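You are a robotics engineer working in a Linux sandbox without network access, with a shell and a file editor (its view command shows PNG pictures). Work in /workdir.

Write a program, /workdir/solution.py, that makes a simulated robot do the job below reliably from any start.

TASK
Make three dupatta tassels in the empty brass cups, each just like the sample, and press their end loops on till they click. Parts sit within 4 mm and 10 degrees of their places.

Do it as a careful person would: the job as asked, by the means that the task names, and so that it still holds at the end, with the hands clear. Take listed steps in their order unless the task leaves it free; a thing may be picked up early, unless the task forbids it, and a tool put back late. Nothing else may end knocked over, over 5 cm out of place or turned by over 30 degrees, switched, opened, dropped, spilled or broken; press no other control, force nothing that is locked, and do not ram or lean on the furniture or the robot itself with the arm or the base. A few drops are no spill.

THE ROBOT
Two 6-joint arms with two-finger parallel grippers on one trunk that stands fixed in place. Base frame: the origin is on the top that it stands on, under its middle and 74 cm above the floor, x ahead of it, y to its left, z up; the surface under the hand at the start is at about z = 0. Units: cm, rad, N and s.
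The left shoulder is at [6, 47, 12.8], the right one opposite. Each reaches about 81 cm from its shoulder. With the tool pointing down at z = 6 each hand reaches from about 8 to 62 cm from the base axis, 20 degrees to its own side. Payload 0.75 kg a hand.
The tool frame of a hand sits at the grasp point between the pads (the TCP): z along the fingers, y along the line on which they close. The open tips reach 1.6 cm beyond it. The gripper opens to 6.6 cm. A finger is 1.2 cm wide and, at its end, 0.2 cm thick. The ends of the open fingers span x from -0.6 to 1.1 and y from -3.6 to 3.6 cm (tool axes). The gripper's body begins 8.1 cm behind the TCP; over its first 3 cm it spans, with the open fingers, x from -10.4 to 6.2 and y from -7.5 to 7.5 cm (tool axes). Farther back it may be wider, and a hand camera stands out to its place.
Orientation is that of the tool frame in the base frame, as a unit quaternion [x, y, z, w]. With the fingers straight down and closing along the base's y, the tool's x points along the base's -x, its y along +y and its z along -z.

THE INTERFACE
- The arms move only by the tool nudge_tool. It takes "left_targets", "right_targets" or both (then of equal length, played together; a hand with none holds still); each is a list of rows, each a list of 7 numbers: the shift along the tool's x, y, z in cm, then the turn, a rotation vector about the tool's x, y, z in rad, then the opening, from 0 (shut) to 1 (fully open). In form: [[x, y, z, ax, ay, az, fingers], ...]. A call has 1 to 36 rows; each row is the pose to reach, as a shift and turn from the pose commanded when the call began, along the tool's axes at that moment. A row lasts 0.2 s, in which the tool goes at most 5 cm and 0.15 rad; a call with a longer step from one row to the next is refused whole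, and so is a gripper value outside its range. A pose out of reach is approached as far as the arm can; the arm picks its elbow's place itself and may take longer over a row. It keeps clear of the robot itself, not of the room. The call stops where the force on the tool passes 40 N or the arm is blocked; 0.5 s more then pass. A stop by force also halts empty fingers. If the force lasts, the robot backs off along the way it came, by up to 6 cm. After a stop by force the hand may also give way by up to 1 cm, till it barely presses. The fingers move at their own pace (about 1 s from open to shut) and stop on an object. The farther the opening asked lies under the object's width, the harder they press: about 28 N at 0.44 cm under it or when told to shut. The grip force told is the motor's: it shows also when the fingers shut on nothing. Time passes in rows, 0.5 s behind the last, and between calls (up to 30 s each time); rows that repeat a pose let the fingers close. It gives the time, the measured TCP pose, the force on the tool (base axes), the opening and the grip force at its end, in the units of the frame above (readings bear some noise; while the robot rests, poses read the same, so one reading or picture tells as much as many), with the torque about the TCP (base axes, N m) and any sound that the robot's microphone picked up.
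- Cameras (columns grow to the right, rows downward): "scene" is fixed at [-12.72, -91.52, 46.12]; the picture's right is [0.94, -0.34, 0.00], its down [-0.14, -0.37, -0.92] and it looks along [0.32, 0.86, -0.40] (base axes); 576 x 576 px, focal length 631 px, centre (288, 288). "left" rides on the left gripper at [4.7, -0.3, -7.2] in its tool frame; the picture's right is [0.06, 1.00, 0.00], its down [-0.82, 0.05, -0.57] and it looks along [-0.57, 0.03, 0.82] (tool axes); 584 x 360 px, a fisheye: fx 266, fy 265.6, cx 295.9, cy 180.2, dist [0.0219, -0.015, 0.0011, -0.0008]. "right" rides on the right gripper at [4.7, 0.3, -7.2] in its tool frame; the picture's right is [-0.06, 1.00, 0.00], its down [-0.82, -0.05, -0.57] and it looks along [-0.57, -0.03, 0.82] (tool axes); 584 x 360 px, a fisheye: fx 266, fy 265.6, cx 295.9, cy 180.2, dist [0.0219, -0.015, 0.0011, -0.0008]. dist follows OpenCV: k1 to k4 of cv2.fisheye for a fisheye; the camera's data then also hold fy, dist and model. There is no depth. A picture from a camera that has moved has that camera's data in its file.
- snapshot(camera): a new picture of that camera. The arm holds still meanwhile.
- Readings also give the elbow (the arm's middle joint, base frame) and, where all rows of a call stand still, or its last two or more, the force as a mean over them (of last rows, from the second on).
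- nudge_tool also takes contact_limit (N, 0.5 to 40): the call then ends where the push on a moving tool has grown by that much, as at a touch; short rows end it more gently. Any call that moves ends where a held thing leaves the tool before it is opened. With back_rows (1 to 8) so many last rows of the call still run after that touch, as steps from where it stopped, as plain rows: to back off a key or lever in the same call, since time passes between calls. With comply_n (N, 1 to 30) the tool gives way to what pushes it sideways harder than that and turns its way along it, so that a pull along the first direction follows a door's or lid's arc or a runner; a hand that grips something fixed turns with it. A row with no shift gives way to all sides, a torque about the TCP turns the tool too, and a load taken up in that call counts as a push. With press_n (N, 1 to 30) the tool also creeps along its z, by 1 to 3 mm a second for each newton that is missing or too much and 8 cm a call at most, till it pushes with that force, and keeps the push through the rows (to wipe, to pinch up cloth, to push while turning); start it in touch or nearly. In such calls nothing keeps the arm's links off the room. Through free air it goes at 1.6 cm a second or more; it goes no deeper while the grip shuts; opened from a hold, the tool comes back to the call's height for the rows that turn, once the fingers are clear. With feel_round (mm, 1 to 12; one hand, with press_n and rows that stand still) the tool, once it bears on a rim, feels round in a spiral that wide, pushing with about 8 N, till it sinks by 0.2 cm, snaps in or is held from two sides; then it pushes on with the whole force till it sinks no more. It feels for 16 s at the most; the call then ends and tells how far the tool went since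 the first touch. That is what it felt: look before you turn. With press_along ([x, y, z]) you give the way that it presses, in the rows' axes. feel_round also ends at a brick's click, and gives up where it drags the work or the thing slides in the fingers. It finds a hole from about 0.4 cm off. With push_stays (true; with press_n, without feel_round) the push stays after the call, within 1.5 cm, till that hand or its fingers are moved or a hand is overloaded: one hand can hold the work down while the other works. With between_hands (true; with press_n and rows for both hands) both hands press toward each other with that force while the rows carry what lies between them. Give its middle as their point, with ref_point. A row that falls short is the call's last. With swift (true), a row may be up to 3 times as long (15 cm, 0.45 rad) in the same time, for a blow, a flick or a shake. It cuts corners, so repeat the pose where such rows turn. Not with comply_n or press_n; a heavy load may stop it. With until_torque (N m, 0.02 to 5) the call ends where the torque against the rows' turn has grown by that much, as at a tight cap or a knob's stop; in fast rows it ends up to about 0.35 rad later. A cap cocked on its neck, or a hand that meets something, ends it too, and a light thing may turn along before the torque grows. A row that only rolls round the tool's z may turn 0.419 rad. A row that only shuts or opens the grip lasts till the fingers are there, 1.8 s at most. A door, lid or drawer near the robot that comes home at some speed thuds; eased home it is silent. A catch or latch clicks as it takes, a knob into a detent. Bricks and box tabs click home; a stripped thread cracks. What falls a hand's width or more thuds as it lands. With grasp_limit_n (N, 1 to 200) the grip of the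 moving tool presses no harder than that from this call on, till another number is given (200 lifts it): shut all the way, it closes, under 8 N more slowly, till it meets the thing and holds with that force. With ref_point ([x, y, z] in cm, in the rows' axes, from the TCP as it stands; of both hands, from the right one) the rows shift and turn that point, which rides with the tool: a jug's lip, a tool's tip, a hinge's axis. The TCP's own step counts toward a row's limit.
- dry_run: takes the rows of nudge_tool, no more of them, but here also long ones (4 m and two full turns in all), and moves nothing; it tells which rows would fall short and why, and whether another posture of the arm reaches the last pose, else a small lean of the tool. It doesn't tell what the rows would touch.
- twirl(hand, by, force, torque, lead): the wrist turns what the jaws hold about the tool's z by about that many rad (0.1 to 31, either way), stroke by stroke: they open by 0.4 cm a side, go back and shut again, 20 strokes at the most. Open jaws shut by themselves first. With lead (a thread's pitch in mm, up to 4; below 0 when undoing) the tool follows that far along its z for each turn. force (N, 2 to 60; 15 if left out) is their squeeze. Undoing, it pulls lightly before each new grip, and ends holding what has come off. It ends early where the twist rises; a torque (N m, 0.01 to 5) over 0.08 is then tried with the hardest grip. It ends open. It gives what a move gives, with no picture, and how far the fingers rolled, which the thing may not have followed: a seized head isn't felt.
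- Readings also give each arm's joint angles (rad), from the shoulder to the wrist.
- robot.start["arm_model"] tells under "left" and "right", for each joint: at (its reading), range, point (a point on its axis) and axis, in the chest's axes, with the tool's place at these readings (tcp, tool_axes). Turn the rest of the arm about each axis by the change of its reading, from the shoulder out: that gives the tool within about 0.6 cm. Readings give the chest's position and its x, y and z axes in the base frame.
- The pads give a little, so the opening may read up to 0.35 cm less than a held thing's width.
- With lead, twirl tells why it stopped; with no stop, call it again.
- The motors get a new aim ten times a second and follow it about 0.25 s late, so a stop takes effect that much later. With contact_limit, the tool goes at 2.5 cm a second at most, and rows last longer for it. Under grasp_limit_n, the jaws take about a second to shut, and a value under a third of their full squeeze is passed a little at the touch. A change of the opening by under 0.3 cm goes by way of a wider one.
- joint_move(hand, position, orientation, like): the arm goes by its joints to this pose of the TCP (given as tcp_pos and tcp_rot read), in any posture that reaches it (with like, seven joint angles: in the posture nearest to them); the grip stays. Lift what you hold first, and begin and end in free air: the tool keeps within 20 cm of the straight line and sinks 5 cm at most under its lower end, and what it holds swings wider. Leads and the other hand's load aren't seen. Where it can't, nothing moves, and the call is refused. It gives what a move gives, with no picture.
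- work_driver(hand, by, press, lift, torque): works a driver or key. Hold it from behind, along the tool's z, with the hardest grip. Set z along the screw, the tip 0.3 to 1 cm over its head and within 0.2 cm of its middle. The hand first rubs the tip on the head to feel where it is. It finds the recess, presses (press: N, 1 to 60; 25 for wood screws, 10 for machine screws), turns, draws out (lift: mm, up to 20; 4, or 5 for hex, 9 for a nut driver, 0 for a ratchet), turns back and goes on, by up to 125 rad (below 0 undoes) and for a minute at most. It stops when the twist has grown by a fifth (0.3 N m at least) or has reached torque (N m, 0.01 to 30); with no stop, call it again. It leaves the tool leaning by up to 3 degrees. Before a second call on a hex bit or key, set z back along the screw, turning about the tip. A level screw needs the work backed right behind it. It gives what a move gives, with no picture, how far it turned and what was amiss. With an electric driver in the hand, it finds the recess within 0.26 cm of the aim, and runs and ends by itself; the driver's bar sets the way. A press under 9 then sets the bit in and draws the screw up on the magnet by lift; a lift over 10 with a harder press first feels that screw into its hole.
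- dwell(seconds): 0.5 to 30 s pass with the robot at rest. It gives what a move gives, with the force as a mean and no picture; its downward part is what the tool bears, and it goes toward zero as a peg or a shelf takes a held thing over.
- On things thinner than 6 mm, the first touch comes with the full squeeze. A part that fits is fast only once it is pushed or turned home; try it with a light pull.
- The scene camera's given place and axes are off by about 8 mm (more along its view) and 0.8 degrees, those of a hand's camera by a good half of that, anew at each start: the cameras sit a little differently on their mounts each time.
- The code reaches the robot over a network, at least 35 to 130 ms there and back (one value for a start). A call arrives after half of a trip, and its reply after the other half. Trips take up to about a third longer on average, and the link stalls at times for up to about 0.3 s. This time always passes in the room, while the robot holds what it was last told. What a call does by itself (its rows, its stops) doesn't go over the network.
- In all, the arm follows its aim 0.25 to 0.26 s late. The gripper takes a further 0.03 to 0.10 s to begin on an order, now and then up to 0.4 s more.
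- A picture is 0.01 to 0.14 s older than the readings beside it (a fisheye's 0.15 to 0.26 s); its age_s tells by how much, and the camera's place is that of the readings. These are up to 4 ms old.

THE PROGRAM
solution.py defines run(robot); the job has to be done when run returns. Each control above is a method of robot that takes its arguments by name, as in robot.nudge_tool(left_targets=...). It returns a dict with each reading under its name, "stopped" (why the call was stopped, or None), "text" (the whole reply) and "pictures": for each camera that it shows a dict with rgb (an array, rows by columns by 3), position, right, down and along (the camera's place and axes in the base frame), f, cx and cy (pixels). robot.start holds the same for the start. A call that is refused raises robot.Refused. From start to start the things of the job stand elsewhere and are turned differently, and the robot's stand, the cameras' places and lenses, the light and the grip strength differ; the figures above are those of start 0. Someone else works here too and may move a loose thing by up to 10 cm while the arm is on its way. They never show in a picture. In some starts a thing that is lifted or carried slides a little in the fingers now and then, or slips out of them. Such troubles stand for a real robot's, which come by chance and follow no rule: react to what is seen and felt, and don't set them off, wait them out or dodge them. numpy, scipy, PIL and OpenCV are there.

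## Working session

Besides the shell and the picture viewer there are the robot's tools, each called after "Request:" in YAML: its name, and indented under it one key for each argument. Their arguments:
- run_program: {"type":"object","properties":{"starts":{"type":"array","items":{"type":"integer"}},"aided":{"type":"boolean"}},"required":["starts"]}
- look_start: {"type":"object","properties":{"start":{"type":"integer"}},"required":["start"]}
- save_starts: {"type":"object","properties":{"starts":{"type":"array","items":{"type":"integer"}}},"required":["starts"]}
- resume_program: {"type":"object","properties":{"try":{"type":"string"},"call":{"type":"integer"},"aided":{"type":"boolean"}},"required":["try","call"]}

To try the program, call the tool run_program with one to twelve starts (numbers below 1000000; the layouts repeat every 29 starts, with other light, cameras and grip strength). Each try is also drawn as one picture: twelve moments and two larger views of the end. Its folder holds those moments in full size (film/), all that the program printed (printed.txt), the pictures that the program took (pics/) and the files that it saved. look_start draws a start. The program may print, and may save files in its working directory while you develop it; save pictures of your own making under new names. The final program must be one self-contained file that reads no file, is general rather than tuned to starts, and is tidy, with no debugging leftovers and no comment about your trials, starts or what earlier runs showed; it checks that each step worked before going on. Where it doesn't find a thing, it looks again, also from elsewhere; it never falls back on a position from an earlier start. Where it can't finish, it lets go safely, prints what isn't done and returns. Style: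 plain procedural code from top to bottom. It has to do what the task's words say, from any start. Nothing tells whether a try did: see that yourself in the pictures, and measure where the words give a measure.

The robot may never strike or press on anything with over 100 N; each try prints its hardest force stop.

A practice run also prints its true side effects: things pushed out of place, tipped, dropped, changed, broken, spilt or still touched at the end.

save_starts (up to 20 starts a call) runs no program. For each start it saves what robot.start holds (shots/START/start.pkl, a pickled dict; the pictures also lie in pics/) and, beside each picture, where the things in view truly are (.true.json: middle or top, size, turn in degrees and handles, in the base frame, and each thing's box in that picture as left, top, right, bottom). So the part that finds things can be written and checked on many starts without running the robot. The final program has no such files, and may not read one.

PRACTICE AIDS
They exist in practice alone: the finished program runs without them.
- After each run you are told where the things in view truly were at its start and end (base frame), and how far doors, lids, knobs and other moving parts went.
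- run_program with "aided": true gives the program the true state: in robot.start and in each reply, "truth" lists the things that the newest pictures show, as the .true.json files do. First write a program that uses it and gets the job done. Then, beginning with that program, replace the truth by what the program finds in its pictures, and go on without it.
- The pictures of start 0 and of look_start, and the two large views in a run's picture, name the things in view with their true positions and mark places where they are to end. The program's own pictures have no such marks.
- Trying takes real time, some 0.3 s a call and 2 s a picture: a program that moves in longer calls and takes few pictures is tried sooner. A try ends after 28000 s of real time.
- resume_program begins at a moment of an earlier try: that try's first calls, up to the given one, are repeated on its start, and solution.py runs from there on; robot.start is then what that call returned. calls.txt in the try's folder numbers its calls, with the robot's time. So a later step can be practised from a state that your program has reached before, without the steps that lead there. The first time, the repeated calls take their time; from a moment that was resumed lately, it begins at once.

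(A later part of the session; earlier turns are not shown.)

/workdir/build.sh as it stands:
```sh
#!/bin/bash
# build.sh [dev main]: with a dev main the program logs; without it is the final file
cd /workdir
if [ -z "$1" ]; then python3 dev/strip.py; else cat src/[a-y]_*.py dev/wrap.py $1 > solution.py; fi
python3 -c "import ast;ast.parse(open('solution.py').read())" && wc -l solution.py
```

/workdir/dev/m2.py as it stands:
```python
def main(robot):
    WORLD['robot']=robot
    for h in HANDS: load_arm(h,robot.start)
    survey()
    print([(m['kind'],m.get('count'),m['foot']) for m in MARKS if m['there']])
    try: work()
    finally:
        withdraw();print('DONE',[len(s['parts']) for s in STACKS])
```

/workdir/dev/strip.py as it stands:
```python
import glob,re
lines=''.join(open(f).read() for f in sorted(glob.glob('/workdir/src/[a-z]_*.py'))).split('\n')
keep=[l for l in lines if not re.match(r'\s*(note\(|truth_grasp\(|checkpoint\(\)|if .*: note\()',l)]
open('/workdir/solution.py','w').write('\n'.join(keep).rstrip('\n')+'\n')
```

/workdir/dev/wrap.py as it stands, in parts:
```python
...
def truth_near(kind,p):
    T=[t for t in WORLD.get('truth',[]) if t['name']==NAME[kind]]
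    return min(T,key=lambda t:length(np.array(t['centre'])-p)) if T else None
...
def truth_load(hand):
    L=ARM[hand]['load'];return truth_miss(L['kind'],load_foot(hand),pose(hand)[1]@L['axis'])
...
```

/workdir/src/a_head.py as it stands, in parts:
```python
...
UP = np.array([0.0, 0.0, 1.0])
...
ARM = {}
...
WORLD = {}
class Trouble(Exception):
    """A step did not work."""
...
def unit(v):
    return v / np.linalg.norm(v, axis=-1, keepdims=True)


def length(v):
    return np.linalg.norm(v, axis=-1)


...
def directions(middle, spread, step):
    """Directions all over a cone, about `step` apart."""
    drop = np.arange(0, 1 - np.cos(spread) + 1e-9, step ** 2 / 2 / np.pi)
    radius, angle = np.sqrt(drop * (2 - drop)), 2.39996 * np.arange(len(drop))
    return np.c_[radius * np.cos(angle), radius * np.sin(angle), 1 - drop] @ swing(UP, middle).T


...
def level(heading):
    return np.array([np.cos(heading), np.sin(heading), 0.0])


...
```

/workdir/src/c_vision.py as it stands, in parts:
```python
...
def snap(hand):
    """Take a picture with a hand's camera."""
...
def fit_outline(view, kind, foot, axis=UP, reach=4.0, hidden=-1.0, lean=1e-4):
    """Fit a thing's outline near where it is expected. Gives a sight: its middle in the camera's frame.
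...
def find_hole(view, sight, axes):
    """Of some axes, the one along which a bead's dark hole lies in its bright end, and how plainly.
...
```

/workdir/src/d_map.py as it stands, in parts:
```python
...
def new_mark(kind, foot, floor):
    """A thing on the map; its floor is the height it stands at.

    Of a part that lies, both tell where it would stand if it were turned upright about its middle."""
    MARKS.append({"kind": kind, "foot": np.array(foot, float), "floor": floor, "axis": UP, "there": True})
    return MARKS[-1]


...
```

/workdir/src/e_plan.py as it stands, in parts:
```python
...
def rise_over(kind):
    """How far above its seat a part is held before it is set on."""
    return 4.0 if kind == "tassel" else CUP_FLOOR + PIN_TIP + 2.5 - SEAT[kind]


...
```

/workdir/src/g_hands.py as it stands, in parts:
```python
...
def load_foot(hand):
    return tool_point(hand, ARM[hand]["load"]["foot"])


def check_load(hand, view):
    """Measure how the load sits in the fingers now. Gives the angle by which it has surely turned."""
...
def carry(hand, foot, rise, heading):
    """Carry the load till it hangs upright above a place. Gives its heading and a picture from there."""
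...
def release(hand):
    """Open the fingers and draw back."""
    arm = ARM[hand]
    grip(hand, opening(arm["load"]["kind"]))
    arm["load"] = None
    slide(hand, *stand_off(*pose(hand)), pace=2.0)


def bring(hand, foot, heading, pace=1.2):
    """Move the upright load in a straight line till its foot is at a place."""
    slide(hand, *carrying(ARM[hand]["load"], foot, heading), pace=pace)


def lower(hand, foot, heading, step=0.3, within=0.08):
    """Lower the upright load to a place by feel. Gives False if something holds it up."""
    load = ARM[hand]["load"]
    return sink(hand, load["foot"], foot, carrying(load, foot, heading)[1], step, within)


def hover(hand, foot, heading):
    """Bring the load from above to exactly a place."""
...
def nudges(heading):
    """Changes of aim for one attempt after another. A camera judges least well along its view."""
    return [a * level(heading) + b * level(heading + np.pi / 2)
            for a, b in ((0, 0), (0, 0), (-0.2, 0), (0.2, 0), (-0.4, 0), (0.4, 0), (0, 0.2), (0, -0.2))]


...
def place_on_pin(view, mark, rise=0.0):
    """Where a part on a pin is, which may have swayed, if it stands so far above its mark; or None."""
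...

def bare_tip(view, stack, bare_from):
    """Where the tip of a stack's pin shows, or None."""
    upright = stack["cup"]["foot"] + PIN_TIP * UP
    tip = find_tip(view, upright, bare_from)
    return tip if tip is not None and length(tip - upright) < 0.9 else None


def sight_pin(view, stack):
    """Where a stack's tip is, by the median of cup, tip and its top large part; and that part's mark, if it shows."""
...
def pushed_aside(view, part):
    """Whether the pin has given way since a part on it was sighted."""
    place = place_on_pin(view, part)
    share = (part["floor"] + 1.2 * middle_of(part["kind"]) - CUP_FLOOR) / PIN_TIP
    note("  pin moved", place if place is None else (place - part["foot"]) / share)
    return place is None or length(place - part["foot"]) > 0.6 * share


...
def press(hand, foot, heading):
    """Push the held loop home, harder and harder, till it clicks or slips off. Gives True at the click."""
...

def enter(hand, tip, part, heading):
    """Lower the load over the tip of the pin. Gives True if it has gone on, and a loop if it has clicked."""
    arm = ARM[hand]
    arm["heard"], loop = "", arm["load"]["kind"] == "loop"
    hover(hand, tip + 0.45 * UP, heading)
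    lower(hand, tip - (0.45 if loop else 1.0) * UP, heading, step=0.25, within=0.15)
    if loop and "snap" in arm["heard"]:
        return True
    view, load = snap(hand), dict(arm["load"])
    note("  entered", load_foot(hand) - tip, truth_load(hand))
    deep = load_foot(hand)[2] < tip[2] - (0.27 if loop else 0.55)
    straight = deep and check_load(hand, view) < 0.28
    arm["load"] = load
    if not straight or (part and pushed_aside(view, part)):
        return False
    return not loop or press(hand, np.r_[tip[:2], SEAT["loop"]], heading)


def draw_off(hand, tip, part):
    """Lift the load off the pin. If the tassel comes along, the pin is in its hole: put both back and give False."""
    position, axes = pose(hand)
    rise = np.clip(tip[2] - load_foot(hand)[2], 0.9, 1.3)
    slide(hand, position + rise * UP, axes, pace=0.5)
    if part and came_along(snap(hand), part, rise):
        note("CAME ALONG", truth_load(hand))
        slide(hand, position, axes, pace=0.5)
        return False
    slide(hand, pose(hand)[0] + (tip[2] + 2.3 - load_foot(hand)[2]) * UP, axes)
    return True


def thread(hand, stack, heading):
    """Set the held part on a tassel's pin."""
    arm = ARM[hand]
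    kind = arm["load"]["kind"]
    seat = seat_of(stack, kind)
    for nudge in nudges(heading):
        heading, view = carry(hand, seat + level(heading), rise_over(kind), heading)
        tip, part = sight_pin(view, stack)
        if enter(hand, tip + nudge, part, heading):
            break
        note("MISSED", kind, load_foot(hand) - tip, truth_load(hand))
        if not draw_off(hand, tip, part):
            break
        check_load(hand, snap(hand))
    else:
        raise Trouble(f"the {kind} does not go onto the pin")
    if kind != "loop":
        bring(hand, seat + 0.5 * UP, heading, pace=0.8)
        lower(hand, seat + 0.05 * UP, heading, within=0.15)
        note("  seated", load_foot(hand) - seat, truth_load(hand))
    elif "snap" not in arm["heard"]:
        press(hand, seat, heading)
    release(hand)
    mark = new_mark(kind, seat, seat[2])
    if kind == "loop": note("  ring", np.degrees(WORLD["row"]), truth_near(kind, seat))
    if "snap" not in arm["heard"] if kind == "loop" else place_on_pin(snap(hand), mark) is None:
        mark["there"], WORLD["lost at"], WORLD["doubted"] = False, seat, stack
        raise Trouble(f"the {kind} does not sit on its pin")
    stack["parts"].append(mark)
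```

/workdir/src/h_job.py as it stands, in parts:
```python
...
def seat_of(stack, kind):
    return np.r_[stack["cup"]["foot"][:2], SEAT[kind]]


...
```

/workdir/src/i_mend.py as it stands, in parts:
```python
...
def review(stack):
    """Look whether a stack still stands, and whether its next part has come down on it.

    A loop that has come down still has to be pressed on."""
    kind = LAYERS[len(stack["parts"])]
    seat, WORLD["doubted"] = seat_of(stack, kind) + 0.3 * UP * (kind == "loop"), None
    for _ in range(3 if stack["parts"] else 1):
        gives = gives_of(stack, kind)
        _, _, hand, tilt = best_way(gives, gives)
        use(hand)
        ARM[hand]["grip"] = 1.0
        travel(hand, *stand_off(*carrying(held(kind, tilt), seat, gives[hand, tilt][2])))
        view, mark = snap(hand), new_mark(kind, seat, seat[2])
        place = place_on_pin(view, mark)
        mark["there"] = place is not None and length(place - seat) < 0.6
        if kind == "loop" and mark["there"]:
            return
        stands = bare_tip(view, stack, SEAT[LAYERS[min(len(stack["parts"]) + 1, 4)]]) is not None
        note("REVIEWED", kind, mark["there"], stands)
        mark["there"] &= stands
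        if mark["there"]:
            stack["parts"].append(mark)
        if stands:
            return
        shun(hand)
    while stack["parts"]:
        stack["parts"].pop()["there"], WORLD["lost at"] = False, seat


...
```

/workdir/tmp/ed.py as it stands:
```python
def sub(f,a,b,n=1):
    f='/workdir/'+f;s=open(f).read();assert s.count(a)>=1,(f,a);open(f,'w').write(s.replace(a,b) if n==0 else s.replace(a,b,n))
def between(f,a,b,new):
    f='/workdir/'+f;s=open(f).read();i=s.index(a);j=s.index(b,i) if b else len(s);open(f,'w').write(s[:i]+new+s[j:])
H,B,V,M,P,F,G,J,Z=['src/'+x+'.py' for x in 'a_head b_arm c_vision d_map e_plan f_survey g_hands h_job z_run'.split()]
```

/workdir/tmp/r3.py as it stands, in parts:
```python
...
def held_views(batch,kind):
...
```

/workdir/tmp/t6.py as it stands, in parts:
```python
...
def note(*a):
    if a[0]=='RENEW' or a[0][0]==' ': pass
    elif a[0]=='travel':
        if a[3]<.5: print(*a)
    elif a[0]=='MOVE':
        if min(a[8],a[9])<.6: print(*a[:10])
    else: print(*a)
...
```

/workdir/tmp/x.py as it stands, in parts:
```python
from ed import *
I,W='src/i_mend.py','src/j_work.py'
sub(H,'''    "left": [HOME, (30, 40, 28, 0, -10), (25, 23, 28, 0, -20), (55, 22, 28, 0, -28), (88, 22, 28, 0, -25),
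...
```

```bash
cd /workdir; grep -nE "MOVE loop|load |MISSED|TURNED|entered|seated|LOAD NOT|gripped|tip |press|hover|pin moved" runs/023_start56/out.txt | sed -n '/MOVE loop/,$p' | head -90 | cut -c1-230; cat dev/wrap.py
```

```text
488:MOVE loop [51.11  3.75  0.  ] to [37.17 16.53  1.8 ] left 18 rooms 4.6 5.3 headings [-15.2  -74.34] 622.4 call 454 pic 114
498:  gripped 1.2 off [-0.13 -0.05 -0.1 ] moved [-0.01  0.01 -0.04]
500:  load [-0.02  0.01 -0.01] turned 0 match 1.0 width 1.2 | T-e [0.39 0.58 0.01] tilt 0
502:  load [0.03 0.02 0.01] turned 8 match 0.83 width 1.2 | T-e [ 0.24  0.51 -0.04] tilt 0
505:  tip [ 0.   -0.55 12.9 ] guess [ 0.01 -0.08  8.2 ] 1.0 | T-tip [0.32 1.02] tilt 0
512:  hover [-0.03 -0.04 -0.08] | T-e [0.25 0.49 0.03] tilt 0
516:  entered [-0.01  0.06 -0.45] | T-e [0.22 0.5  0.05] tilt 0
517:  load [ 0.   -0.02  0.  ] turned 0 match 0.92 width 1.2 | T-e [0.24 0.5  0.05] tilt 0
520:  pin moved [-0.    0.06  0.  ]
521:  press 0 [-0.03  0.03 -0.03] 1.2  | T-e [ 0.25  0.52 -0.02] tilt 0
523:  press 3 [-0.01  0.1  -0.14] 1.2 snap | T-e [ 0.24  0.46 -0.01] tilt 0
529:MOVE loop [ 42.28 -20.7    0.4 ] to [37.05  2.54  1.8 ] right 26 rooms 4.4 5.4 headings [332.05  72.92] 665.7 call 485 pic 121
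539:  gripped 1.17 off [0.02 0.09 0.04] moved [ 0.04  0.01 -0.01]
541:  load [ 0.03 -0.01  0.02] turned 12 match 1.0 width 1.17 | T-e [0.65 0.54 0.  ] tilt 0
543:  load [0.04 0.01 0.02] turned 16 match 1.0 width 1.17 | T-e [0.47 0.62 0.02] tilt 0
546:  tip [-0.07 -0.1  12.9 ] guess [-0.09 -0.02  8.2 ] 1.0 | T-tip [0.42 0.56] tilt 0
550:  hover [-0.03  0.04  0.02] | T-e [0.45 0.55 0.03] tilt 0
555:  entered [-0.   -0.07 -0.49] | T-e [ 0.43  0.56 -0.01] tilt 0
556:  load [-0.04 -0.01 -0.02] turned 4 match 0.87 width 1.17 | T-e [ 0.41  0.54 -0.05] tilt 0
559:  pin moved [-0.04 -0.03  0.  ]
560:  press 0 [-0.   -0.16 -0.03] 1.17  | T-e [0.42 0.55 0.08] tilt 0
562:  press 3 [-0.02 -0.3  -0.17] 1.17 snap | T-e [0.44 0.57 0.02] tilt 0
569:MOVE loop [31.83 15.11  0.  ] to [37.1   9.54  1.8 ] right 34 rooms 0.9 1.9 headings [34.5  46.19] 716.3 call 515 pic 128
580:  gripped 1.18 off [-0.14 -0.12 -0.09] moved [-0.05  0.11  0.05]
582:  load [ 0.02 -0.    0.01] turned 8 match 1.0 width 1.18 | T-e [0.28 0.42 0.03] tilt 1
584:  load [ 0.04 -0.02  0.02] turned 4 match 1.0 width 1.18 | T-e [0.25 0.42 0.04] tilt 0
587:  tip [-0.1  -0.12 12.9 ] guess [ 0.03 -0.05  8.2 ] 1.0 | T-tip [0.51 0.58] tilt 0
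592:  hover [-0.02 -0.03 -0.  ] | T-e [0.32 0.44 0.05] tilt 0
598:  entered [-0.09  0.18 -0.04] | T-e [0.3  0.43 0.04] tilt 1
599:MISSED loop [-0.09  0.18 -0.04] | T-e [0.3  0.43 0.04] tilt 1 call 539 pic 134
602:  load [-0.01  0.02 -0.  ] turned 0 match 1.0 width 1.18 | T-e [0.31 0.44 0.08] tilt 1
604:  load [ 0.01 -0.01  0.01] turned 4 match 1.0 width 1.18 | T-e [0.23 0.48 0.04] tilt 0
607:  tip [-0.1  -0.11 12.9 ] guess [ 0.06 -0.04  8.2 ] 1.0 | T-tip [0.51 0.57] tilt 0
611:  hover [-0.04  0.02  0.14] | T-e [0.24 0.48 0.01] tilt 0
616:  entered [ 0.06 -0.08 -0.37] | T-e [0.25 0.49 0.07] tilt 0
617:  load [-0.03 -0.06  0.28] turned 24 match 0.85 width 1.18 | T-e [-0.11  0.22  0.34] tilt 0
618:TURNED loop 24 | T-e [-0.11  0.22  0.34] tilt 0 call 554 pic 138
619:MISSED loop [ 0.06 -0.08 -0.37] | T-e [0.25 0.49 0.07] tilt 0 call 554 pic 138
622:  load [-0.01  0.01 -0.  ] turned 4 match 1.0 width 1.18 | T-e [0.31 0.44 0.09] tilt 1
624:  load [ 0.01 -0.01  0.  ] turned 4 match 1.0 width 1.18 | T-e [0.26 0.49 0.02] tilt 1
627:  tip [-0.19 -0.18 12.9 ] guess [ 0.03 -0.03  8.2 ] 1.0 | T-tip [0.59 0.64] tilt 0
631:  hover [ 0.04 -0.03  0.01] | T-e [0.29 0.47 0.04] tilt 0
637:  entered [ 0.04  0.04 -0.09] | T-e [0.31 0.51 0.09] tilt 1
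638:MISSED loop [-0.1  -0.11 -0.09] | T-e [0.31 0.51 0.09] tilt 1 call 570 pic 142
641:  load [-0.01  0.01 -0.01] turned 4 match 0.95 width 1.18 | T-e [0.26 0.47 0.01] tilt 0
643:  load [ 0.01 -0.01  0.  ] turned 4 match 1.0 width 1.18 | T-e [0.33 0.48 0.08] tilt 0
646:  tip [-0.1  -0.12 12.9 ] guess [ 0.02 -0.06  8.2 ] 1.0 | T-tip [0.5  0.58] tilt 0
652:  hover [ 0.01 -0.03 -0.05] | T-e [0.25 0.51 0.1 ] tilt 0
656:  entered [-0.04 -0.01  0.37] | T-e [0.3  0.49 0.03] tilt 0
657:MISSED loop [0.1  0.13 0.37] | T-e [0.3  0.49 0.03] tilt 0 call 586 pic 146
660:  load [-0.    0.01 -0.  ] turned 4 match 1.0 width 1.18 | T-e [0.27 0.48 0.04] tilt 0
662:  load [ 0. -0.  0.] turned 4 match 1.0 width 1.18 | T-e [0.24 0.49 0.05] tilt 0
665:  tip [-0.13 -0.09 12.9 ] guess [ 0.02 -0.02  8.2 ] 1.0 | T-tip [0.53 0.55] tilt 0
668:  hover [-0.01  0.01  0.09] | T-e [0.29 0.47 0.06] tilt 0
674:  entered [-0.07  0.03 -0.09] | T-e [ 0.24  0.45 -0.01] tilt 1
675:MISSED loop [-0.35 -0.25 -0.09] | T-e [ 0.24  0.45 -0.01] tilt 1 call 601 pic 150
678:  load [-0.04  0.05 -0.01] turned 0 match 1.0 width 1.18 | T-e [0.36 0.42 0.04] tilt 0
680:  load [ 0.03 -0.05  0.03] turned 4 match 1.0 width 1.18 | T-e [0.26 0.45 0.06] tilt 0
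683:  tip [-0.15 -0.14 12.9 ] guess [ 0.01 -0.06  8.2 ] 1.0 | T-tip [0.55 0.7 ] tilt 0
688:  hover [-0.   -0.01 -0.33] | T-e [0.22 0.44 0.08] tilt 0
692:  entered [-0.04 -0.1  -0.03] | T-e [0.26 0.44 0.03] tilt 0
693:MISSED loop [ 0.24  0.18 -0.03] | T-e [0.26 0.44 0.03] tilt 0 call 616 pic 154
696:  load [-0.02  0.01 -0.01] turned 0 match 1.0 width 1.18 | T-e [0.29 0.43 0.  ] tilt 0
698:  load [ 0.02 -0.01  0.01] turned 4 match 1.0 width 1.18 | T-e [0.23 0.49 0.12] tilt 0
701:  tip [-0.13 -0.16 12.9 ] guess [ 0.05 -0.05  8.2 ] 1.0 | T-tip [0.53 0.72] tilt 0
707:  hover [0.02 0.03 0.11] | T-e [0.32 0.45 0.04] tilt 1
713:  entered [-0.02  0.06 -0.4 ] | T-e [0.27 0.42 0.1 ] tilt 1
714:  load [-0.02 -0.   -0.01] turned 0 match 0.95 width 1.18 | T-e [0.26 0.42 0.08] tilt 1
717:  pin moved [-0.23  0.1   0.  ]
719:  press 0 [-0.04 -0.11 -0.16] 1.18 snap | T-e [0.28 0.48 0.01] tilt 1
import pickle,contextlib,traceback,time,sys
CALLS=[];TRUTH={};ALL=[]
class Spy:
    def __init__(s,r): s.r=r;s.start=r.start;s.Refused=r.Refused
    def __getattr__(s,n):
        def call(**k):
            r=getattr(s.r,n)(**k)
            CALLS.append((n,k,{a:b for a,b in r.items() if a!='pictures'},{h:(ARM[h]['aim'].copy(),ARM[h]['errors'].copy()) for h in ARM}))
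            if 'time_s' in r: WORLD['time']=r['time_s']
            if r.get('stopped'): print('STOPPED',len(CALLS),r['stopped'])
            if r.get('heard'): print('SOUND',len(CALLS),r['heard'])
            for t in r.get('truth',[]): TRUTH[t['name'],tuple(t['centre'])]=t
            if 'truth' in r: WORLD['truth']=r['truth']
            return r
        return call
_snap=snap
def snap(hand,*a,**k):
    v=_snap(hand,*a,**k);v['call']=len(CALLS);v['n']=len(ALL);v['tag']=WORLD.get('tag');ALL.append(v)
    if len(ALL)>27: ALL[-4].pop('rgb',None)
    return v
def dump():
    for v in ALL: v.pop('rgb',None)
    pickle.dump(dict(ARM=ARM,VIEWS=VIEWS,ALL=ALL,MARKS=MARKS,STACKS=STACKS,CALLS=CALLS,TRUTH=list(TRUTH.values()),WORLD={k:v for k,v in WORLD.items() if k not in('robot','colours','finger gap','shown','masked')}),open('state.pkl','wb'))
def run(robot):
    np.set_printoptions(suppress=True,precision=2,linewidth=200,legacy='1.25')
    cv2.setNumThreads(0)
    with open('out.txt','w',buffering=1) as f, contextlib.redirect_stdout(f):
        try: main(Spy(robot))
        except Exception: traceback.print_exc(file=f)
        print('END t',WORLD.get('time'),'calls',len(CALLS),'pics',len(ALL),'cpu',round(time.process_time()))
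        dump()
NAME={'bead':'large bead','pearl':'pearl bead','cap':'bell cap','loop':'end loop','spare':'spare bead','tassel':'silk tassel'}
def note(*a): print(*a) if a[0][0]==' ' or a[0]=='travel' else print(*a,'call',len(CALLS),'pic',len(ALL))
def truth_near(kind,p):
    T=[t for t in WORLD.get('truth',[]) if t['name']==NAME[kind]]
    return min(T,key=lambda t:length(np.array(t['centre'])-p)) if T else None
def truth_miss(kind,foot,axis=UP):
    t=truth_near(kind,foot+UP*TALL[kind]/2)
    return f"| T-e {np.array(t['centre'])-axis*TALL[kind]/2-foot} tilt {t['tilt']}" if t else ''
def truth_load(hand):
    L=ARM[hand]['load'];return truth_miss(L['kind'],load_foot(hand),pose(hand)[1]@L['axis'])
def truth_grasp(hand): note('  grasp',truth_load(hand))
def truth_tip(stack,tip):
    m=stack['parts'][-1];t=truth_near(m['kind'],m['foot']+UP*TALL[m['kind']]/2)
    return f"| T-tip {(np.array(t['centre'])-tip)[:2]} tilt {t['tilt']}" if t else ''
def checkpoint():
    pickle.dump(dict(ARM=ARM,MARKS=MARKS,STACKS=STACKS,SHUNNED=SHUNNED,WORLD={k:v for k,v in WORLD.items() if k not in('robot','colours','finger gap','shown','masked','clutter')}),open(f'ck{len(CALLS)}.pkl','wb'))
    import os
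    if not os.path.exists('clutter.pkl'): pickle.dump(WORLD['clutter'],open('clutter.pkl','wb'))
def restore(run,call):
    S=pickle.load(open(f'/workdir/runs/{run}/ck{call}.pkl','rb'))
    ARM.update(S['ARM']);MARKS[:]=S['MARKS'];STACKS[:]=S['STACKS'];SHUNNED[:]=S.get('SHUNNED',[]);WORLD.update(S['WORLD']);WORLD['clutter']=pickle.load(open(f'/workdir/runs/{run}/clutter.pkl','rb'))
```

```bash
cd /workdir; sed -n '586,720p' runs/023_start56/out.txt | grep -E "sink|centre|hover|entered|MISSED" | cut -c1-110
```

```text
   sink [-0.04 -0.03  0.28] 0
   sink [0.06 0.05 0.05] 0.05
   centre [-0.09 -0.05 -0.07]
   centre [-0.02 -0.03 -0.  ]
  hover [-0.02 -0.03 -0.  ] | T-e [0.32 0.44 0.05] tilt 0
   sink [-0.03  0.14  0.8 ] 0.16
   sink [ 0.09 -0.07  0.34] 0
   sink [0.13 0.09 0.45] 0.36
   sink [0.06 0.01 0.33] 0.42
   sink [-0.09  0.18  0.41] 0.67
  entered [-0.09  0.18 -0.04] | T-e [0.3  0.43 0.04] tilt 1
MISSED loop [-0.09  0.18 -0.04] | T-e [0.3  0.43 0.04] tilt 1 call 539 pic 134
   sink [-0.09  0.    0.27] 0.07
   sink [-0.04 -0.06  0.21] 0.27
   sink [-0.04  0.02  0.14] 0.35
  hover [-0.04  0.02  0.14] | T-e [0.24 0.48 0.01] tilt 0
   sink [-0.04  0.01  0.43] 0
   sink [-0.05  0.04  0.32] 0.14
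   sink [-0.   -0.01  0.19] 0.24
   sink [ 0.06 -0.08  0.08] 0.27
  entered [ 0.06 -0.08 -0.37] | T-e [0.25 0.49 0.07] tilt 0
MISSED loop [ 0.06 -0.08 -0.37] | T-e [0.25 0.49 0.07] tilt 0 call 554 pic 138
   sink [-0.16  0.04  0.29] 0.01
   sink [-0.04  0.05  0.1 ] 0.11
   centre [ 0.04 -0.03  0.01]
  hover [ 0.04 -0.03  0.01] | T-e [0.29 0.47 0.04] tilt 0
   sink [-0.01 -0.05  0.74] 0.09
   sink [ 0.14 -0.03  0.56] 0.14
   sink [-0.08  0.04  0.51] 0.31
   sink [-0.13  0.07  0.41] 0.4
   sink [0.04 0.04 0.36] 0.52
  entered [ 0.04  0.04 -0.09] | T-e [0.31 0.51 0.09] tilt 1
MISSED loop [-0.1  -0.11 -0.09] | T-e [0.31 0.51 0.09] tilt 1 call 570 pic 142
   sink [0.   0.01 0.58] 0.31
   sink [-0.11  0.09  0.57] 0.54
   centre [ 0.04 -0.04  0.44]
   centre [ 0.07 -0.03 -0.07]
   centre [ 0.01 -0.03 -0.05]
  hover [ 0.01 -0.03 -0.05] | T-e [0.25 0.51 0.1 ] tilt 0
   sink [-0.02  0.07  0.8 ] 0.2
   sink [-0.05 -0.01  0.79] 0.39
   sink [-0.04 -0.01  0.82] 0.59
  entered [-0.04 -0.01  0.37] | T-e [0.3  0.49 0.03] tilt 0
MISSED loop [0.1  0.13 0.37] | T-e [0.3  0.49 0.03] tilt 0 call 586 pic 146
   sink [0.05 0.04 0.47] 0.23
   sink [-0.01  0.01  0.09] 0.1
  hover [-0.01  0.01  0.09] | T-e [0.29 0.47 0.06] tilt 0
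   sink [-0.01 -0.02  0.86] 0.12
   sink [-0.05 -0.03  0.56] 0.05
   sink [-0.04  0.13  0.37] 0.1
   sink [0.   0.   0.38] 0.34
   sink [-0.07  0.03  0.36] 0.5
  entered [-0.07  0.03 -0.09] | T-e [ 0.24  0.45 -0.01] tilt 1
MISSED loop [-0.35 -0.25 -0.09] | T-e [ 0.24  0.45 -0.01] tilt 1 call 601 pic 150
   sink [0.01 0.02 0.4 ] 0.12
   sink [-0.09  0.01  0.24] 0.24
   sink [ 0.09 -0.11  0.07] 0.26
   centre [-0.   -0.01 -0.33]
  hover [-0.   -0.01 -0.33] | T-e [0.22 0.44 0.08] tilt 0
   sink [-0.03  0.04  0.56] 0.24
   sink [-0.04  0.04  0.38] 0.26
   sink [-0.04 -0.1   0.42] 0.5
  entered [-0.04 -0.1  -0.03] | T-e [0.26 0.44 0.03] tilt 0
MISSED loop [ 0.24  0.18 -0.03] | T-e [0.26 0.44 0.03] tilt 0 call 616 pic 154
   sink [ 0.01 -0.01  0.26] 0.04
   sink [-0.04  0.09  0.11] 0.14
   centre [-0.1   0.01  0.11]
   centre [-0.06 -0.07  0.03]
   centre [0.02 0.03 0.11]
  hover [0.02 0.03 0.11] | T-e [0.32 0.45 0.04] tilt 1
   sink [0.02 0.05 0.97] 0.22
   sink [-0.   -0.01  0.66] 0.11
   sink [ 0.1  -0.09  0.27] 0
   sink [-0.05 -0.03  0.27] 0.25
   sink [-0.02  0.06  0.05] 0.23
  entered [-0.02  0.06 -0.4 ] | T-e [0.27 0.42 0.1 ] tilt 1
  ring 89.48191291533152 {'name': 'end loop', 'centre': [37.5, 10.0, 15.2], 'size': [1.4, 1.3, 2.6], 'yaw': -9
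```

```bash
cd /workdir; ls runs | cut -c1-3 | sort | uniq -c | tail -12; cat > tmp/r6.py <<'E'
from r3 import *
for kind in ('pearl','bead'):
 R=[]
 for b in ('017','018','019','020','021','022','023'):
  for run,v,t,foot,axis in held_views(b,kind):
    s=fit_outline(v,kind,foot,axis,reach=16)
    if not s: print(run,v['n'],'none');continue
    cosv=abs(unit(s['middle'])@s['axis'])
    a1,s1=find_hole(v,s,directions(s['axis'],.6,.03))
    a2,s2=find_hole(v,s,directions(-unit(s['middle']),1.3,.03))
    e=lambda a:round(np.degrees(np.arccos(min((v['axes']@a)[2],1))))
    R.append((s1,s2,t['tilt'],cosv))
    if s1<.3 or s2>s1+.05 or t['tilt']>25: print(run,v['n'],'true',t['tilt'],'guess',round(np.degrees(np.arccos(axis[2]))),'near',e(a1),round(s1,2),'wide',e(a2),round(s2,2),'match',round(s['match'],2),'cos',round(cosv,3))
 R=np.array(R);print(kind,len(R),np.round(np.percentile(R[:,0],[1,3,10,50]),2))
E
cd tmp; time python3 r6.py
```

```text
      1 012
      1 013
      1 014
      1 015
      5 016
      6 017
      8 018
      2 019
     12 020
     12 021
     10 022
      4 023
017_start1 78 true 101 guess 0 near 25 -0.21 wide 77 -0.01 match 0.39 cos 0.981
017_start1 79 true 165 guess 0 near 18 -0.28 wide 76 -0.05 match 0.81 cos 0.256
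017_start13 87 true 78 guess 0 near 32 -0.2 wide 77 -0.13 match 0.76 cos 0.982
017_start13 88 true 36 guess 0 near 28 -0.06 wide 27 -0.07 match 0.7 cos 0.257
017_start13 95 true 79 guess 0 near 31 -0.23 wide 69 -0.11 match 0.63 cos 0.98
017_start13 96 true 21 guess 0 near 14 -0.36 wide 135 -0.16 match 0.82 cos 0.258
017_start3 86 true 128 guess 0 near 25 0.0 wide 78 0.15 match 0.98 cos 0.698
017_start3 87 true 179 guess 0 near 8 0.55 wide 8 0.55 match 0.94 cos 0.991
017_start8 117 true 51 guess 0 near 19 -0.0 wide 68 0.07 match 0.98 cos 0.746
017_start9 100 true 102 guess 1 near 10 0.03 wide 103 0.79 match 0.78 cos 0.309
018_start3 281 true 0 guess 0 near 3 0.26 wide 3 0.26 match 0.94 cos 0.692
020_start11 116 true 1 guess 1 near 3 0.19 wide 3 0.18 match 0.98 cos 0.334
020_start11 117 true 0 guess 0 near 3 -0.1 wide 67 0.02 match 0.96 cos 0.334
020_start11 118 true 0 guess 0 near 3 0.02 wide 74 0.01 match 0.88 cos 0.336
020_start12 86 true 0 guess 0 near 4 0.08 wide 4 0.08 match 0.96 cos 0.715
020_start12 100 true 1 guess 1 near 2 0.16 wide 2 0.17 match 0.83 cos 0.362
020_start12 101 true 1 guess 0 near 2 0.06 wide 2 0.06 match 0.96 cos 0.36
020_start12 102 true 1 guess 0 near 2 -0.05 wide 73 0.0 match 0.94 cos 0.361
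020_start13 93 true 1 guess 0 near 4 0.26 wide 4 0.26 match 0.9 cos 0.724
020_start19 116 true 0 guess 0 near 3 0.04 wide 69 0.07 match 1.0 cos 0.342
020_start19 117 true 0 guess 0 near 10 -0.15 wide 75 0.14 match 0.96 cos 0.34
020_start19 118 true 0 guess 0 near 4 0.12 wide 4 0.12 match 0.96 cos 0.34
020_start19 119 true 0 guess 0 near 5 -0.06 wide 74 0.1 match 0.83 cos 0.337
020_start19 120 true 0 guess 0 near 9 -0.04 wide 74 0.12 match 0.92 cos 0.334
020_start19 121 true 0 guess 0 near 4 0.09 wide 4 0.09 match 0.82 cos 0.339
020_start19 122 true 0 guess 0 near 6 -0.06 wide 75 0.09 match 0.83 cos 0.33
020_start19 123 true 1 guess 0 near 4 -0.1 wide 73 0.08 match 0.96 cos 0.332
020_start19 124 true 1 guess 0 near 8 0.02 wide 74 0.12 match 0.91 cos 0.329
020_start19 125 true 0 guess 0 near 9 -0.06 wide 76 0.12 match 0.94 cos 0.339
020_start19 126 true 0 guess 0 near 3 0.13 wide 3 0.13 match 0.98 cos 0.338
020_start19 131 true 0 guess 0 near 5 0.18 wide 5 0.18 match 0.89 cos 0.576
020_start21 143 true 1 guess 0 near 3 0.21 wide 3 0.21 match 0.89 cos 0.466
020_start3 86 true 0 guess 0 near 4 0.2 wide 5 0.2 match 0.96 cos 0.691
020_start3 87 true 6 guess 0 near 8 0.3 wide 8 0.3 match 0.89 cos 0.697
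020_start3 89 true 4 guess 6 near 1 0.29 wide 1 0.29 match 0.81 cos 0.629
020_start3 101 true 1 guess 0 near 4 0.19 wide 4 0.19 match 0.91 cos 0.466
020_start3 103 true 2 guess 0 near 5 0.3 wide 5 0.3 match 0.91 cos 0.472
021_start25 93 true 0 guess 0 near 1 0.13 wide 60 0.17 match 0.96 cos 0.418
021_start25 94 true 0 guess 0 near 2 0.16 wide 2 0.16 match 0.91 cos 0.415
021_start25 95 true 0 guess 0 near 1 0.17 wide 1 0.17 match 1.0 cos 0.418
021_start25 100 true 0 guess 0 near 6 0.18 wide 6 0.18 match 0.91 cos 0.535
021_start27 118 true 0 guess 0 near 4 0.22 wide 4 0.22 match 0.95 cos 0.674
021_start28 100 true 0 guess 0 near 27 0.15 wide 27 0.16 match 0.95 cos 0.994
021_start28 101 true 10 guess 2 near 13 0.16 wide 13 0.16 match 0.98 cos 0.993
021_start30 108 true 1 guess 0 near 1 0.24 wide 1 0.25 match 1.0 cos 0.8
021_start34 93 true 0 guess 1 near 1 -0.14 wide 129 -0.09 match 0.92 cos 0.389
021_start34 94 true 0 guess 0 near 1 0.03 wide 1 0.03 match 0.73 cos 0.384
021_start34 95 true 1 guess 1 near 1 0.05 wide 1 0.05 match 0.94 cos 0.387
021_start38 104 true 1 guess 0 near 4 0.23 wide 4 0.24 match 0.98 cos 0.431
021_start51 93 true 2 guess 0 near 15 0.04 wide 14 0.03 match 0.94 cos 0.608
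023_start111 128 true 49 guess 0 near 26 -0.1 wide 101 -0.06 match 1.0 cos 0.716
023_start111 129 true 49 guess 0 near 25 -0.12 wide 87 -0.07 match 1.0 cos 0.708
023_start111 130 true 49 guess 0 near 26 -0.1 wide 102 -0.06 match 1.0 cos 0.711
023_start111 131 true 49 guess 0 near 25 -0.1 wide 53 -0.01 match 1.0 cos 0.708
023_start111 132 true 49 guess 0 near 26 -0.11 wide 54 -0.01 match 1.0 cos 0.718
023_start111 133 true 47 guess 0 near 26 -0.1 wide 51 -0.02 match 1.0 cos 0.712
023_start111 134 true 46 guess 0 near 26 -0.12 wide 50 -0.01 match 1.0 cos 0.716
023_start111 135 true 46 guess 0 near 26 -0.12 wide 49 -0.01 match 1.0 cos 0.718
023_start111 136 true 46 guess 0 near 25 -0.13 wide 50 -0.03 match 1.0 cos 0.713
023_start111 137 true 40 guess 0 near 33 0.14 wide 37 0.16 match 0.98 cos 0.71
023_start111 138 true 40 guess 0 near 33 0.12 wide 38 0.17 match 0.94 cos 0.708
023_start111 139 true 40 guess 0 near 33 0.09 wide 39 0.15 match 1.0 cos 0.708
023_start111 140 true 40 guess 0 near 34 0.1 wide 39 0.15 match 0.96 cos 0.718
023_start111 141 true 40 guess 0 near 33 0.13 wide 37 0.17 match 0.98 cos 0.704
023_start111 142 true 40 guess 0 near 33 0.11 wide 38 0.16 match 1.0 cos 0.71
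023_start111 143 true 40 guess 0 near 34 0.1 wide 38 0.15 match 0.98 cos 0.704
023_start111 144 true 40 guess 0 near 34 0.09 wide 39 0.16 match 0.96 cos 0.713
023_start111 145 true 40 guess 0 near 33 0.11 wide 37 0.15 match 0.89 cos 0.708
023_start111 146 true 40 guess 0 near 33 0.11 wide 38 0.16 match 1.0 cos 0.711
023_start111 147 true 40 guess 0 near 33 0.12 wide 37 0.17 match 1.0 cos 0.711
023_start111 148 true 40 guess 0 near 34 0.08 wide 39 0.15 match 0.96 cos 0.714
023_start111 149 true 40 guess 0 near 33 0.12 wide 38 0.17 match 1.0 cos 0.704
023_start111 150 true 40 guess 0 near 33 0.12 wide 38 0.17 match 0.96 cos 0.703
023_start111 151 true 40 guess 0 near 33 0.13 wide 38 0.18 match 1.0 cos 0.705
023_start111 152 true 40 guess 0 near 33 0.09 wide 38 0.14 match 0.98 cos 0.713
023_start111 153 true 39 guess 0 near 33 0.15 wide 37 0.17 match 0.91 cos 0.707
023_start57 100 true 0 guess 0 near 29 -0.01 wide 29 -0.01 match 0.96 cos 0.993
023_start57 101 true 0 guess 0 near 27 0.14 wide 27 0.14 match 0.79 cos 0.993
pearl 412 [-0.19 -0.1   0.1   0.63]
017_start12 101 true 130 guess 0 near 34 0.1 wide 49 0.94 match 0.96 cos 0.863
017_start12 102 true 163 guess 2 near 18 0.84 wide 18 0.84 match 0.89 cos 0.999
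017_start8 104 true 101 guess 0 near 17 0.01 wide 75 0.74 match 0.46 cos 0.713
017_start9 82 true 50 guess 0 near 34 0.18 wide 46 0.82 match 0.88 cos 0.747
018_start14 79 true 0 guess 0 near 1 0.27 wide 1 0.26 match 1.0 cos 0.536
018_start3 146 true 6 guess 6 near 6 0.25 wide 6 0.25 match 0.95 cos 0.748
020_start21 115 true 3 guess 0 near 1 0.04 wide 1 0.03 match 0.96 cos 0.44
020_start21 116 true 3 guess 0 near 3 0.06 wide 4 0.05 match 1.0 cos 0.441
020_start21 117 true 4 guess 0 near 3 0.02 wide 4 0.03 match 1.0 cos 0.446
021_start31 76 true 19 guess 0 near 28 -0.14 wide 66 -0.02 match 0.55 cos 0.666
021_start31 78 true 2 guess 20 near 32 -0.2 wide 100 0.03 match 0.51 cos 0.633
021_start31 79 true 2 guess 20 near 33 -0.19 wide 94 0.04 match 0.57 cos 0.631
021_start31 80 true 1 guess 20 near 33 -0.19 wide 95 0.03 match 0.51 cos 0.63
021_start31 81 true 2 guess 21 near 33 -0.22 wide 102 0.03 match 0.54 cos 0.629
021_start31 82 true 1 guess 20 near 12 -0.12 wide 95 0.03 match 0.57 cos 0.635
021_start31 83 true 2 guess 20 near 34 -0.19 wide 95 0.04 match 0.58 cos 0.633
021_start31 84 true 2 guess 20 near 31 -0.19 wide 92 0.02 match 0.44 cos 0.63
021_start31 85 true 1 guess 20 near 32 -0.2 wide 93 0.03 match 0.46 cos 0.636
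021_start31 86 true 1 guess 20 near 33 -0.18 wide 95 0.03 match 0.5 cos 0.639
021_start31 87 true 2 guess 20 near 35 -0.18 wide 95 0.03 match 0.53 cos 0.633
021_start31 88 true 2 guess 20 near 33 -0.2 wide 94 0.04 match 0.56 cos 0.634
021_start31 89 true 2 guess 20 near 30 -0.16 wide 89 0.03 match 0.46 cos 0.636
021_start31 90 true 3 guess 20 near 35 -0.21 wide 94 0.03 match 0.57 cos 0.632
021_start31 91 true 2 guess 20 near 12 -0.12 wide 95 0.04 match 0.54 cos 0.637
021_start31 96 true 0 guess 0 near 15 0.04 wide 15 0.04 match 0.87 cos 0.34
021_start31 97 true 4 guess 0 near 6 0.02 wide 6 0.02 match 0.94 cos 0.347
021_start31 98 true 4 guess 0 near 5 0.0 wide 5 0.0 match 0.96 cos 0.349
023_start57 79 true 1 guess 0 near 2 0.23 wide 2 0.23 match 1.0 cos 0.544
bead 395 [-0.2  -0.14  0.4   0.6 ]
real	1m8.014s
user	1m5.773s
sys	0m1.373s
```

```bash
cd /workdir; for d in runs/018_* runs/020_* runs/021_* runs/022_* runs/023_*; do awk -v d=$(basename $d) '/^MOVE/{if(n)printf "%s %s x%d (%s)\n", d,k,n,t; n=0;k=$2;t=""} /^MISSED/{n++; for(i=1;i<=NF;i++) if($i=="tilt") t=t" "$(i+1)} END{if(n)printf "%s %s x%d (%s)\n", d,k,n,t}' $d/out.txt; done; grep -h "seated" runs/02[0-3]_*/out.txt | sed -E 's/.*seated \[ *([^]]*)\].*/\1/' | awk '{print $3}' | sort -n | awk '{a[NR]=$1} END{print NR, a[1], a[int(NR*.5)], a[int(NR*.9)], a[int(NR*.97)]; for(i=NR-10;i<=NR;i++) printf "%s ", a[i]}'
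```

```text
020_start11 bead x1 ( 1)
020_start13 pearl x6 ( 0 6 2 2 3 3)
020_start15 loop x1 ( 26)
020_start17 cap x2 ( 0 0)
020_start17 loop x1 ( 43)
020_start19 pearl x2 ( 0 0)
020_start20 loop x1 ( 35)
020_start23 bead x1 ( 1)
020_start8 cap x1 ( 0)
020_start8 pearl x1 ( 0)
021_start24 pearl x1 ( 0)
021_start27 cap x2 ( 1 1)
021_start27 bead x1 ( 0)
021_start27 pearl x1 ( 0)
021_start28 loop x1 ( 34)
021_start31 bead x3 ( 2 2 2)
021_start38 bead x1 ( 0)
023_start111 cap x1 ( 2)
023_start111 pearl x6 ( 49 47 40 40 40 40)
023_start111 loop x1 ( 13)
023_start111 loop x1 ( 20)
023_start56 loop x6 ( 1 0 1 0 1 0)
340 -0.29 0.07 0.18 0.2
0.2 0.2 0.2 0.23 0.23 0.25 0.29 0.47 0.64 0.69 1.29 
```

```bash
cd /workdir; for d in runs/018_* runs/02[0-3]_*; do awk -v d=$(basename $d) '/^MOVE/{k=$2;s=0} /seated/{s=1;line=$0} /located/&&s{s=0; x=$0; sub(/.*located \[ */,"",x); split(x,a," "); r=sqrt(a[1]^2+a[2]^2); y=line; sub(/.*seated \[ */,"",y); split(y,b," "); if(r>.3||b[3]+0>.35) print d,k,r,line,"||",$0}' $d/out.txt; done | cut -c1-230
```

```text
018_start10 pearl 0.610328   seated [ 0.03 -0.03  0.2 ] | T-e [0.35 0.33 0.  ] tilt 0 ||   located [-0.61 -0.02  0.  ] | T-e [ 0.36  0.35 -0.  ] tilt 0
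018_start3 cap 1.0024   seated [-0.03  0.08  0.18] | T-e [-0.25  0.37 -0.08] tilt 0 ||   located [-0.48  0.88  0.  ] | T-e [ -0.11 -15.05  -0.  ] tilt 0
020_start11 tassel 0.226274   seated [ 0.09 -0.02  0.47] | T-e [-0.2  -0.22  0.38] tilt 2 ||   located [ 0.16 -0.16 -0.  ] | T-e [-0.32  0.06 -0.05] tilt 0
020_start13 tassel 0.402492   seated [ 0.08 -0.03  0.06] | T-e [-0.78  0.51  0.09] tilt 5 ||   located [ 0.18 -0.36 -0.  ] | T-e [-0.69  0.36 -0.05] tilt 0
020_start17 pearl 0.657343   seated [0.08 0.1  0.17] | T-e [-0.22  0.49  0.13] tilt 0 ||   located [-0.64  0.15  0.  ] | T-e [-0.    0.34 -0.  ] tilt 0
023_start111 pearl 0.743303   seated [-0.04  0.04  1.29] | T-e [-0.26  0.13  0.51] tilt 38 ||   located [-0.07  0.74  0.  ] | T-e [-0.73 -1.    1.8 ] tilt 36
```

```bash
cd /workdir; cp -r src tmp/src_v9; cat > tmp/e40.py <<'E'
from ed import *
between(G,'def enter(hand','def draw_off','''def enter(hand, tip, part, heading):
    """Lower the load over the tip of the pin. Gives True if it has gone on."""
    arm = ARM[hand]
    arm["heard"], loop = "", arm["load"]["kind"] == "loop"
    hover(hand, tip + 0.45 * UP, heading)
    lower(hand, tip - (0.45 if loop else 1.0) * UP, heading, step=0.25, within=0.15)
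    if loop and "snap" in arm["heard"]:
        return True
    view, load = snap(hand), dict(arm["load"])
    note("  entered", load_foot(hand) - tip, truth_load(hand))
    deep = load_foot(hand)[2] < tip[2] - (0.27 if loop else 0.55)
    straight = deep and check_load(hand, view) < (0.45 if loop else 0.28)
    arm["load"] = load
    return straight and not (part and pushed_aside(view, part))


def bring_home(hand, seat, tip, heading):
    """Bring the load down the pin to its seat. Gives False if it jams on the way, or if a loop doesn't click."""
    if ARM[hand]["load"]["kind"] == "loop":
        return "snap" in ARM[hand]["heard"] or press(hand, np.r_[tip[:2], seat[2]], heading)
    bring(hand, seat + 0.5 * UP, heading, pace=0.8)
    lower(hand, seat + 0.05 * UP, heading, within=0.15)
    note("  seated", load_foot(hand) - seat, truth_load(hand))
    return load_foot(hand)[2] < seat[2] + 0.9


''')
between(G,'def thread(hand',None,'''def thread(hand, stack, heading):
    """Set the held part on a tassel's pin.

    A bead gets fewer attempts, since it may have turned in the fingers so far that its hole is out of sight."""
    arm = ARM[hand]
    kind = arm["load"]["kind"]
    seat = seat_of(stack, kind)
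    for nudge in nudges(heading)[:4 if kind in ("bead", "pearl") else None]:
        heading, view = carry(hand, seat + level(heading), rise_over(kind), heading)
        tip, part = sight_pin(view, stack)
        if enter(hand, tip + nudge, part, heading) and bring_home(hand, seat, tip + nudge, heading):
            break
        note("MISSED", kind, load_foot(hand) - tip, truth_load(hand))
        if not draw_off(hand, tip, part):
            bring_home(hand, seat, seat, heading)
            break
        check_load(hand, snap(hand))
    else:
        raise Trouble(f"the {kind} does not go onto the pin")
    release(hand)
    mark = new_mark(kind, seat, seat[2])
    if kind == "loop": note("  ring", np.degrees(WORLD["row"]), truth_near(kind, seat))
    if not ("snap" in arm["heard"] if kind == "loop" else sits_on_pin(snap(hand), mark, 0.9)):
        mark["there"], WORLD["lost at"], WORLD["doubted"] = False, seat, stack
        raise Trouble(f"the {kind} does not sit on its pin")
    stack["parts"].append(mark)


''')
sub(G,'def bare_tip(view','''def sits_on_pin(view, mark, within):
    """Whether a part shows on a pin, that near to its mark."""
    place = place_on_pin(view, mark)
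    note("  sits", place if place is None else place - mark["foot"])
    return place is not None and length(place - mark["foot"]) < within


def bare_tip(view''')
sub('src/i_mend.py','''        place = place_on_pin(view, mark)
        mark["there"] = place is not None and length(place - seat) < 0.6
''','''        mark["there"] = sits_on_pin(view, mark, 0.6)
''')
E
cd tmp && python3 e40.py && cd .. && tail -5 src/g_hands.py | cat -A | tail -4 && ./build.sh && python3 dev/lint.py
```

```text
        raise Trouble(f"the {kind} does not sit on its pin")$
    stack["parts"].append(mark)$
$
$
2248 solution.py
unused top: ['run']
axes_of undefined {'columns'}
[]
```

```bash
cd /workdir; for r in 020_start15 020_start17 020_start20 021_start28 023_start111; do echo == $r; grep -B9 -A6 "MISSED loop" runs/$r/out.txt | grep -E "entered|load |press|MISSED|TURNED|TROUBLE|pin moved" | cut -c1-150; done
```

```text
== 020_start15
  entered [-0.05  0.06 -0.13] | T-e [-0.65  0.82  0.03] tilt 0
  load [-0.  0. -0.] turned 12 match 1.0 width 1.2 | T-e [-0.64  0.82  0.03] tilt 0
  pin moved [0.11 0.16 0.  ]
  press 0 [-0.03  0.06  0.52] [-2.1, -3.7, 5.3] 1.2  | T-e [-0.66  0.72  0.03] tilt 0
  press 3 [-0.03 -0.03  0.49] [2.1, 5.3, 13.0] 1.2  | T-e [-0.66  0.71  0.06] tilt 0
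  press 6 [ 0.1  -0.25  0.39] [5.4, 7.5, 16.8] 1.2  | T-e [-0.68  0.72  0.06] tilt 5
  press 9 [ 0.08 -0.56  0.08] [1.9, 2.6, 15.8] 1.2  | T-e [-0.66  0.5   0.17] tilt 26
MISSED loop [ 0.09 -0.66 -0.77] | T-e [-0.78  0.49  0.17] tilt 26 call 476 pic 118
== 020_start17
  entered [-0.01  0.07 -0.18] | T-e [-0.18  0.25  0.08] tilt 1
  load [-0.01  0.   -0.  ] turned 8 match 1.0 width 1.17 | T-e [-0.18  0.25  0.07] tilt 1
  press 0 [-0.05 -0.11  0.45] [-3.4, -10.4, 1.9] 1.17  | T-e [-0.24  0.32  0.1 ] tilt 0
  press 3 [-0.24 -0.15  0.31] [-1.2, -5.4, 6.6] 1.17  | T-e [-0.27  0.26  0.14] tilt 10
  press 6 [-0.33 -0.21  0.03] [2.2, 4.8, 13.4] 1.17  | T-e [-0.38  0.12  0.22] tilt 27
  press 9 [-0.8  -0.71 -2.52] [1.9, 2.2, 4.5] 1.18  | T-e [-0.36 -0.05  0.18] tilt 43
MISSED loop [-0.81 -0.76 -3.21] | T-e [-0.35 -0.    0.22] tilt 43 call 543 pic 133
  load [-0.42  0.    0.18] turned 39 match 0.8 width 1.18 | T-e [-0.47  0.03  0.22] tilt 43
TURNED loop 39 | T-e [-0.47  0.03  0.22] tilt 43 call 546 pic 134
TROUBLE the loop has turned too far in the fingers 747.8 call 546 pic 134
== 020_start20
  entered [ 0.08  0.03 -0.21] | T-e [-0.41 -0.35  0.01] tilt 9
  load [-0.02  0.   -0.01] turned 0 match 0.96 width 1.23 | T-e [-0.41 -0.36 -0.01] tilt 9
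  press 0 [0.05 0.09 0.36] [3.4, 8.9, 9.8] 1.18  | T-e [-0.37 -0.5   0.09] tilt 17
  press 3 [-0.19 -0.07  0.02] [0.4, 1.1, 7.7] 1.18  | T-e [-0.45 -0.56  0.03] tilt 35
  press 6 [-0.43 -0.23 -0.61] [-0.4, 0.0, 8.6] 1.18  | T-e [-0.53 -0.61  0.06] tilt 35
MISSED loop [-0.41 -0.25 -1.23] | T-e [-0.55 -0.59  0.13] tilt 35 call 503 pic 122
  load [-0.24 -0.01  0.07] turned 36 match 0.96 width 1.18 | T-e [-0.48 -0.39  0.07] tilt 35
TURNED loop 36 | T-e [-0.48 -0.39  0.07] tilt 35 call 506 pic 123
TROUBLE the loop has turned too far in the fingers 665.5 call 506 pic 123
== 021_start28
  entered [-0.09  0.13 -0.49] | T-e [-0.35  0.21  0.08] tilt 25
  load [-0.08 -0.01 -0.02] turned 16 match 1.0 width 1.14 | T-e [-0.37  0.25  0.02] tilt 25
  press 0 [-0.06  0.09 -0.23] 1.14  | T-e [-0.37  0.25 -0.02] tilt 25
  press 3 [-0.15  0.06 -0.32] 1.14  | T-e [-0.38  0.19 -0.03] tilt 25
  press 6 [-0.37  0.21 -0.53] 1.2  | T-e [-0.37  0.26 -0.02] tilt 33
MISSED loop [-0.37  0.17 -1.17] | T-e [-0.37  0.29  0.07] tilt 34 call 518 pic 124
  load [-0.11  0.   -0.  ] turned 28 match 1.0 width 1.17 | T-e [-0.29  0.09 -0.01] tilt 34
TURNED loop 28 | T-e [-0.29  0.09 -0.01] tilt 34 call 521 pic 125
TROUBLE the loop has turned too far in the fingers 739.7 call 521 pic 125
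== 023_start111
  entered [-0.1  -0.04  0.96] | T-e [-0.2  -0.11  0.04] tilt 13
MISSED loop [-0.1  -0.04  0.96] | T-e [-0.2  -0.11  0.04] tilt 13 call 667 pic 173
  load [-0.07  0.   -0.2 ] turned 8 match 1.0 width 1.21 | T-e [-0.24 -0.03 -0.15] tilt 14
  load [-0.01 -0.   -0.01] turned 8 match 1.0 width 1.21 | T-e [-0.21 -0.1  -0.16] tilt 14
  entered [ 0.05  0.08 -0.32] | T-e [-0.44 -0.2   0.12] tilt 10
  load [ 0.   -0.01  0.  ] turned 0 match 0.93 width 1.21 | T-e [-0.45 -0.19  0.12] tilt 10
  pin moved [-0.04  0.    0.  ]
  press 0 [ 0.09 -0.01  0.24] 1.15  | T-e [-0.48 -0.21  0.21] tilt 12
  press 3 [ 0.06 -0.07  0.11] 1.18  | T-e [-0.46 -0.25  0.24] tilt 20
  press 6 [-0.04 -0.38 -0.55] 1.17  | T-e [-0.47 -0.27  0.21] tilt 20
MISSED loop [-0.05 -0.41 -1.18] | T-e [-0.45 -0.24  0.18] tilt 20 call 760 pic 191
  load [-0.11  0.01  0.  ] turned 16 match 1.0 width 1.17 | T-e [-0.56 -0.34  0.12] tilt 20
  load [ 0.13 -0.06 -0.21] turned 20 match 1.0 width 1.17 | T-e [-0.34  0.11  0.07] tilt 21
TURNED loop 20 | T-e [-0.34  0.11  0.07] tilt 21 call 766 pic 194
```

```bash
cd /workdir; python3 - <<'E'
import sys;sys.path.insert(0,'tmp')
from ed import *
sub(G,'< (0.45 if loop else 0.28)','< 0.28')
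E
./build.sh dev/m2.py; du -sh runs; df -h /workdir | tail -1
```

```text
2336 solution.py
2.7G	runs
/dev/vda        252G  4.7G   77G   6% /
```

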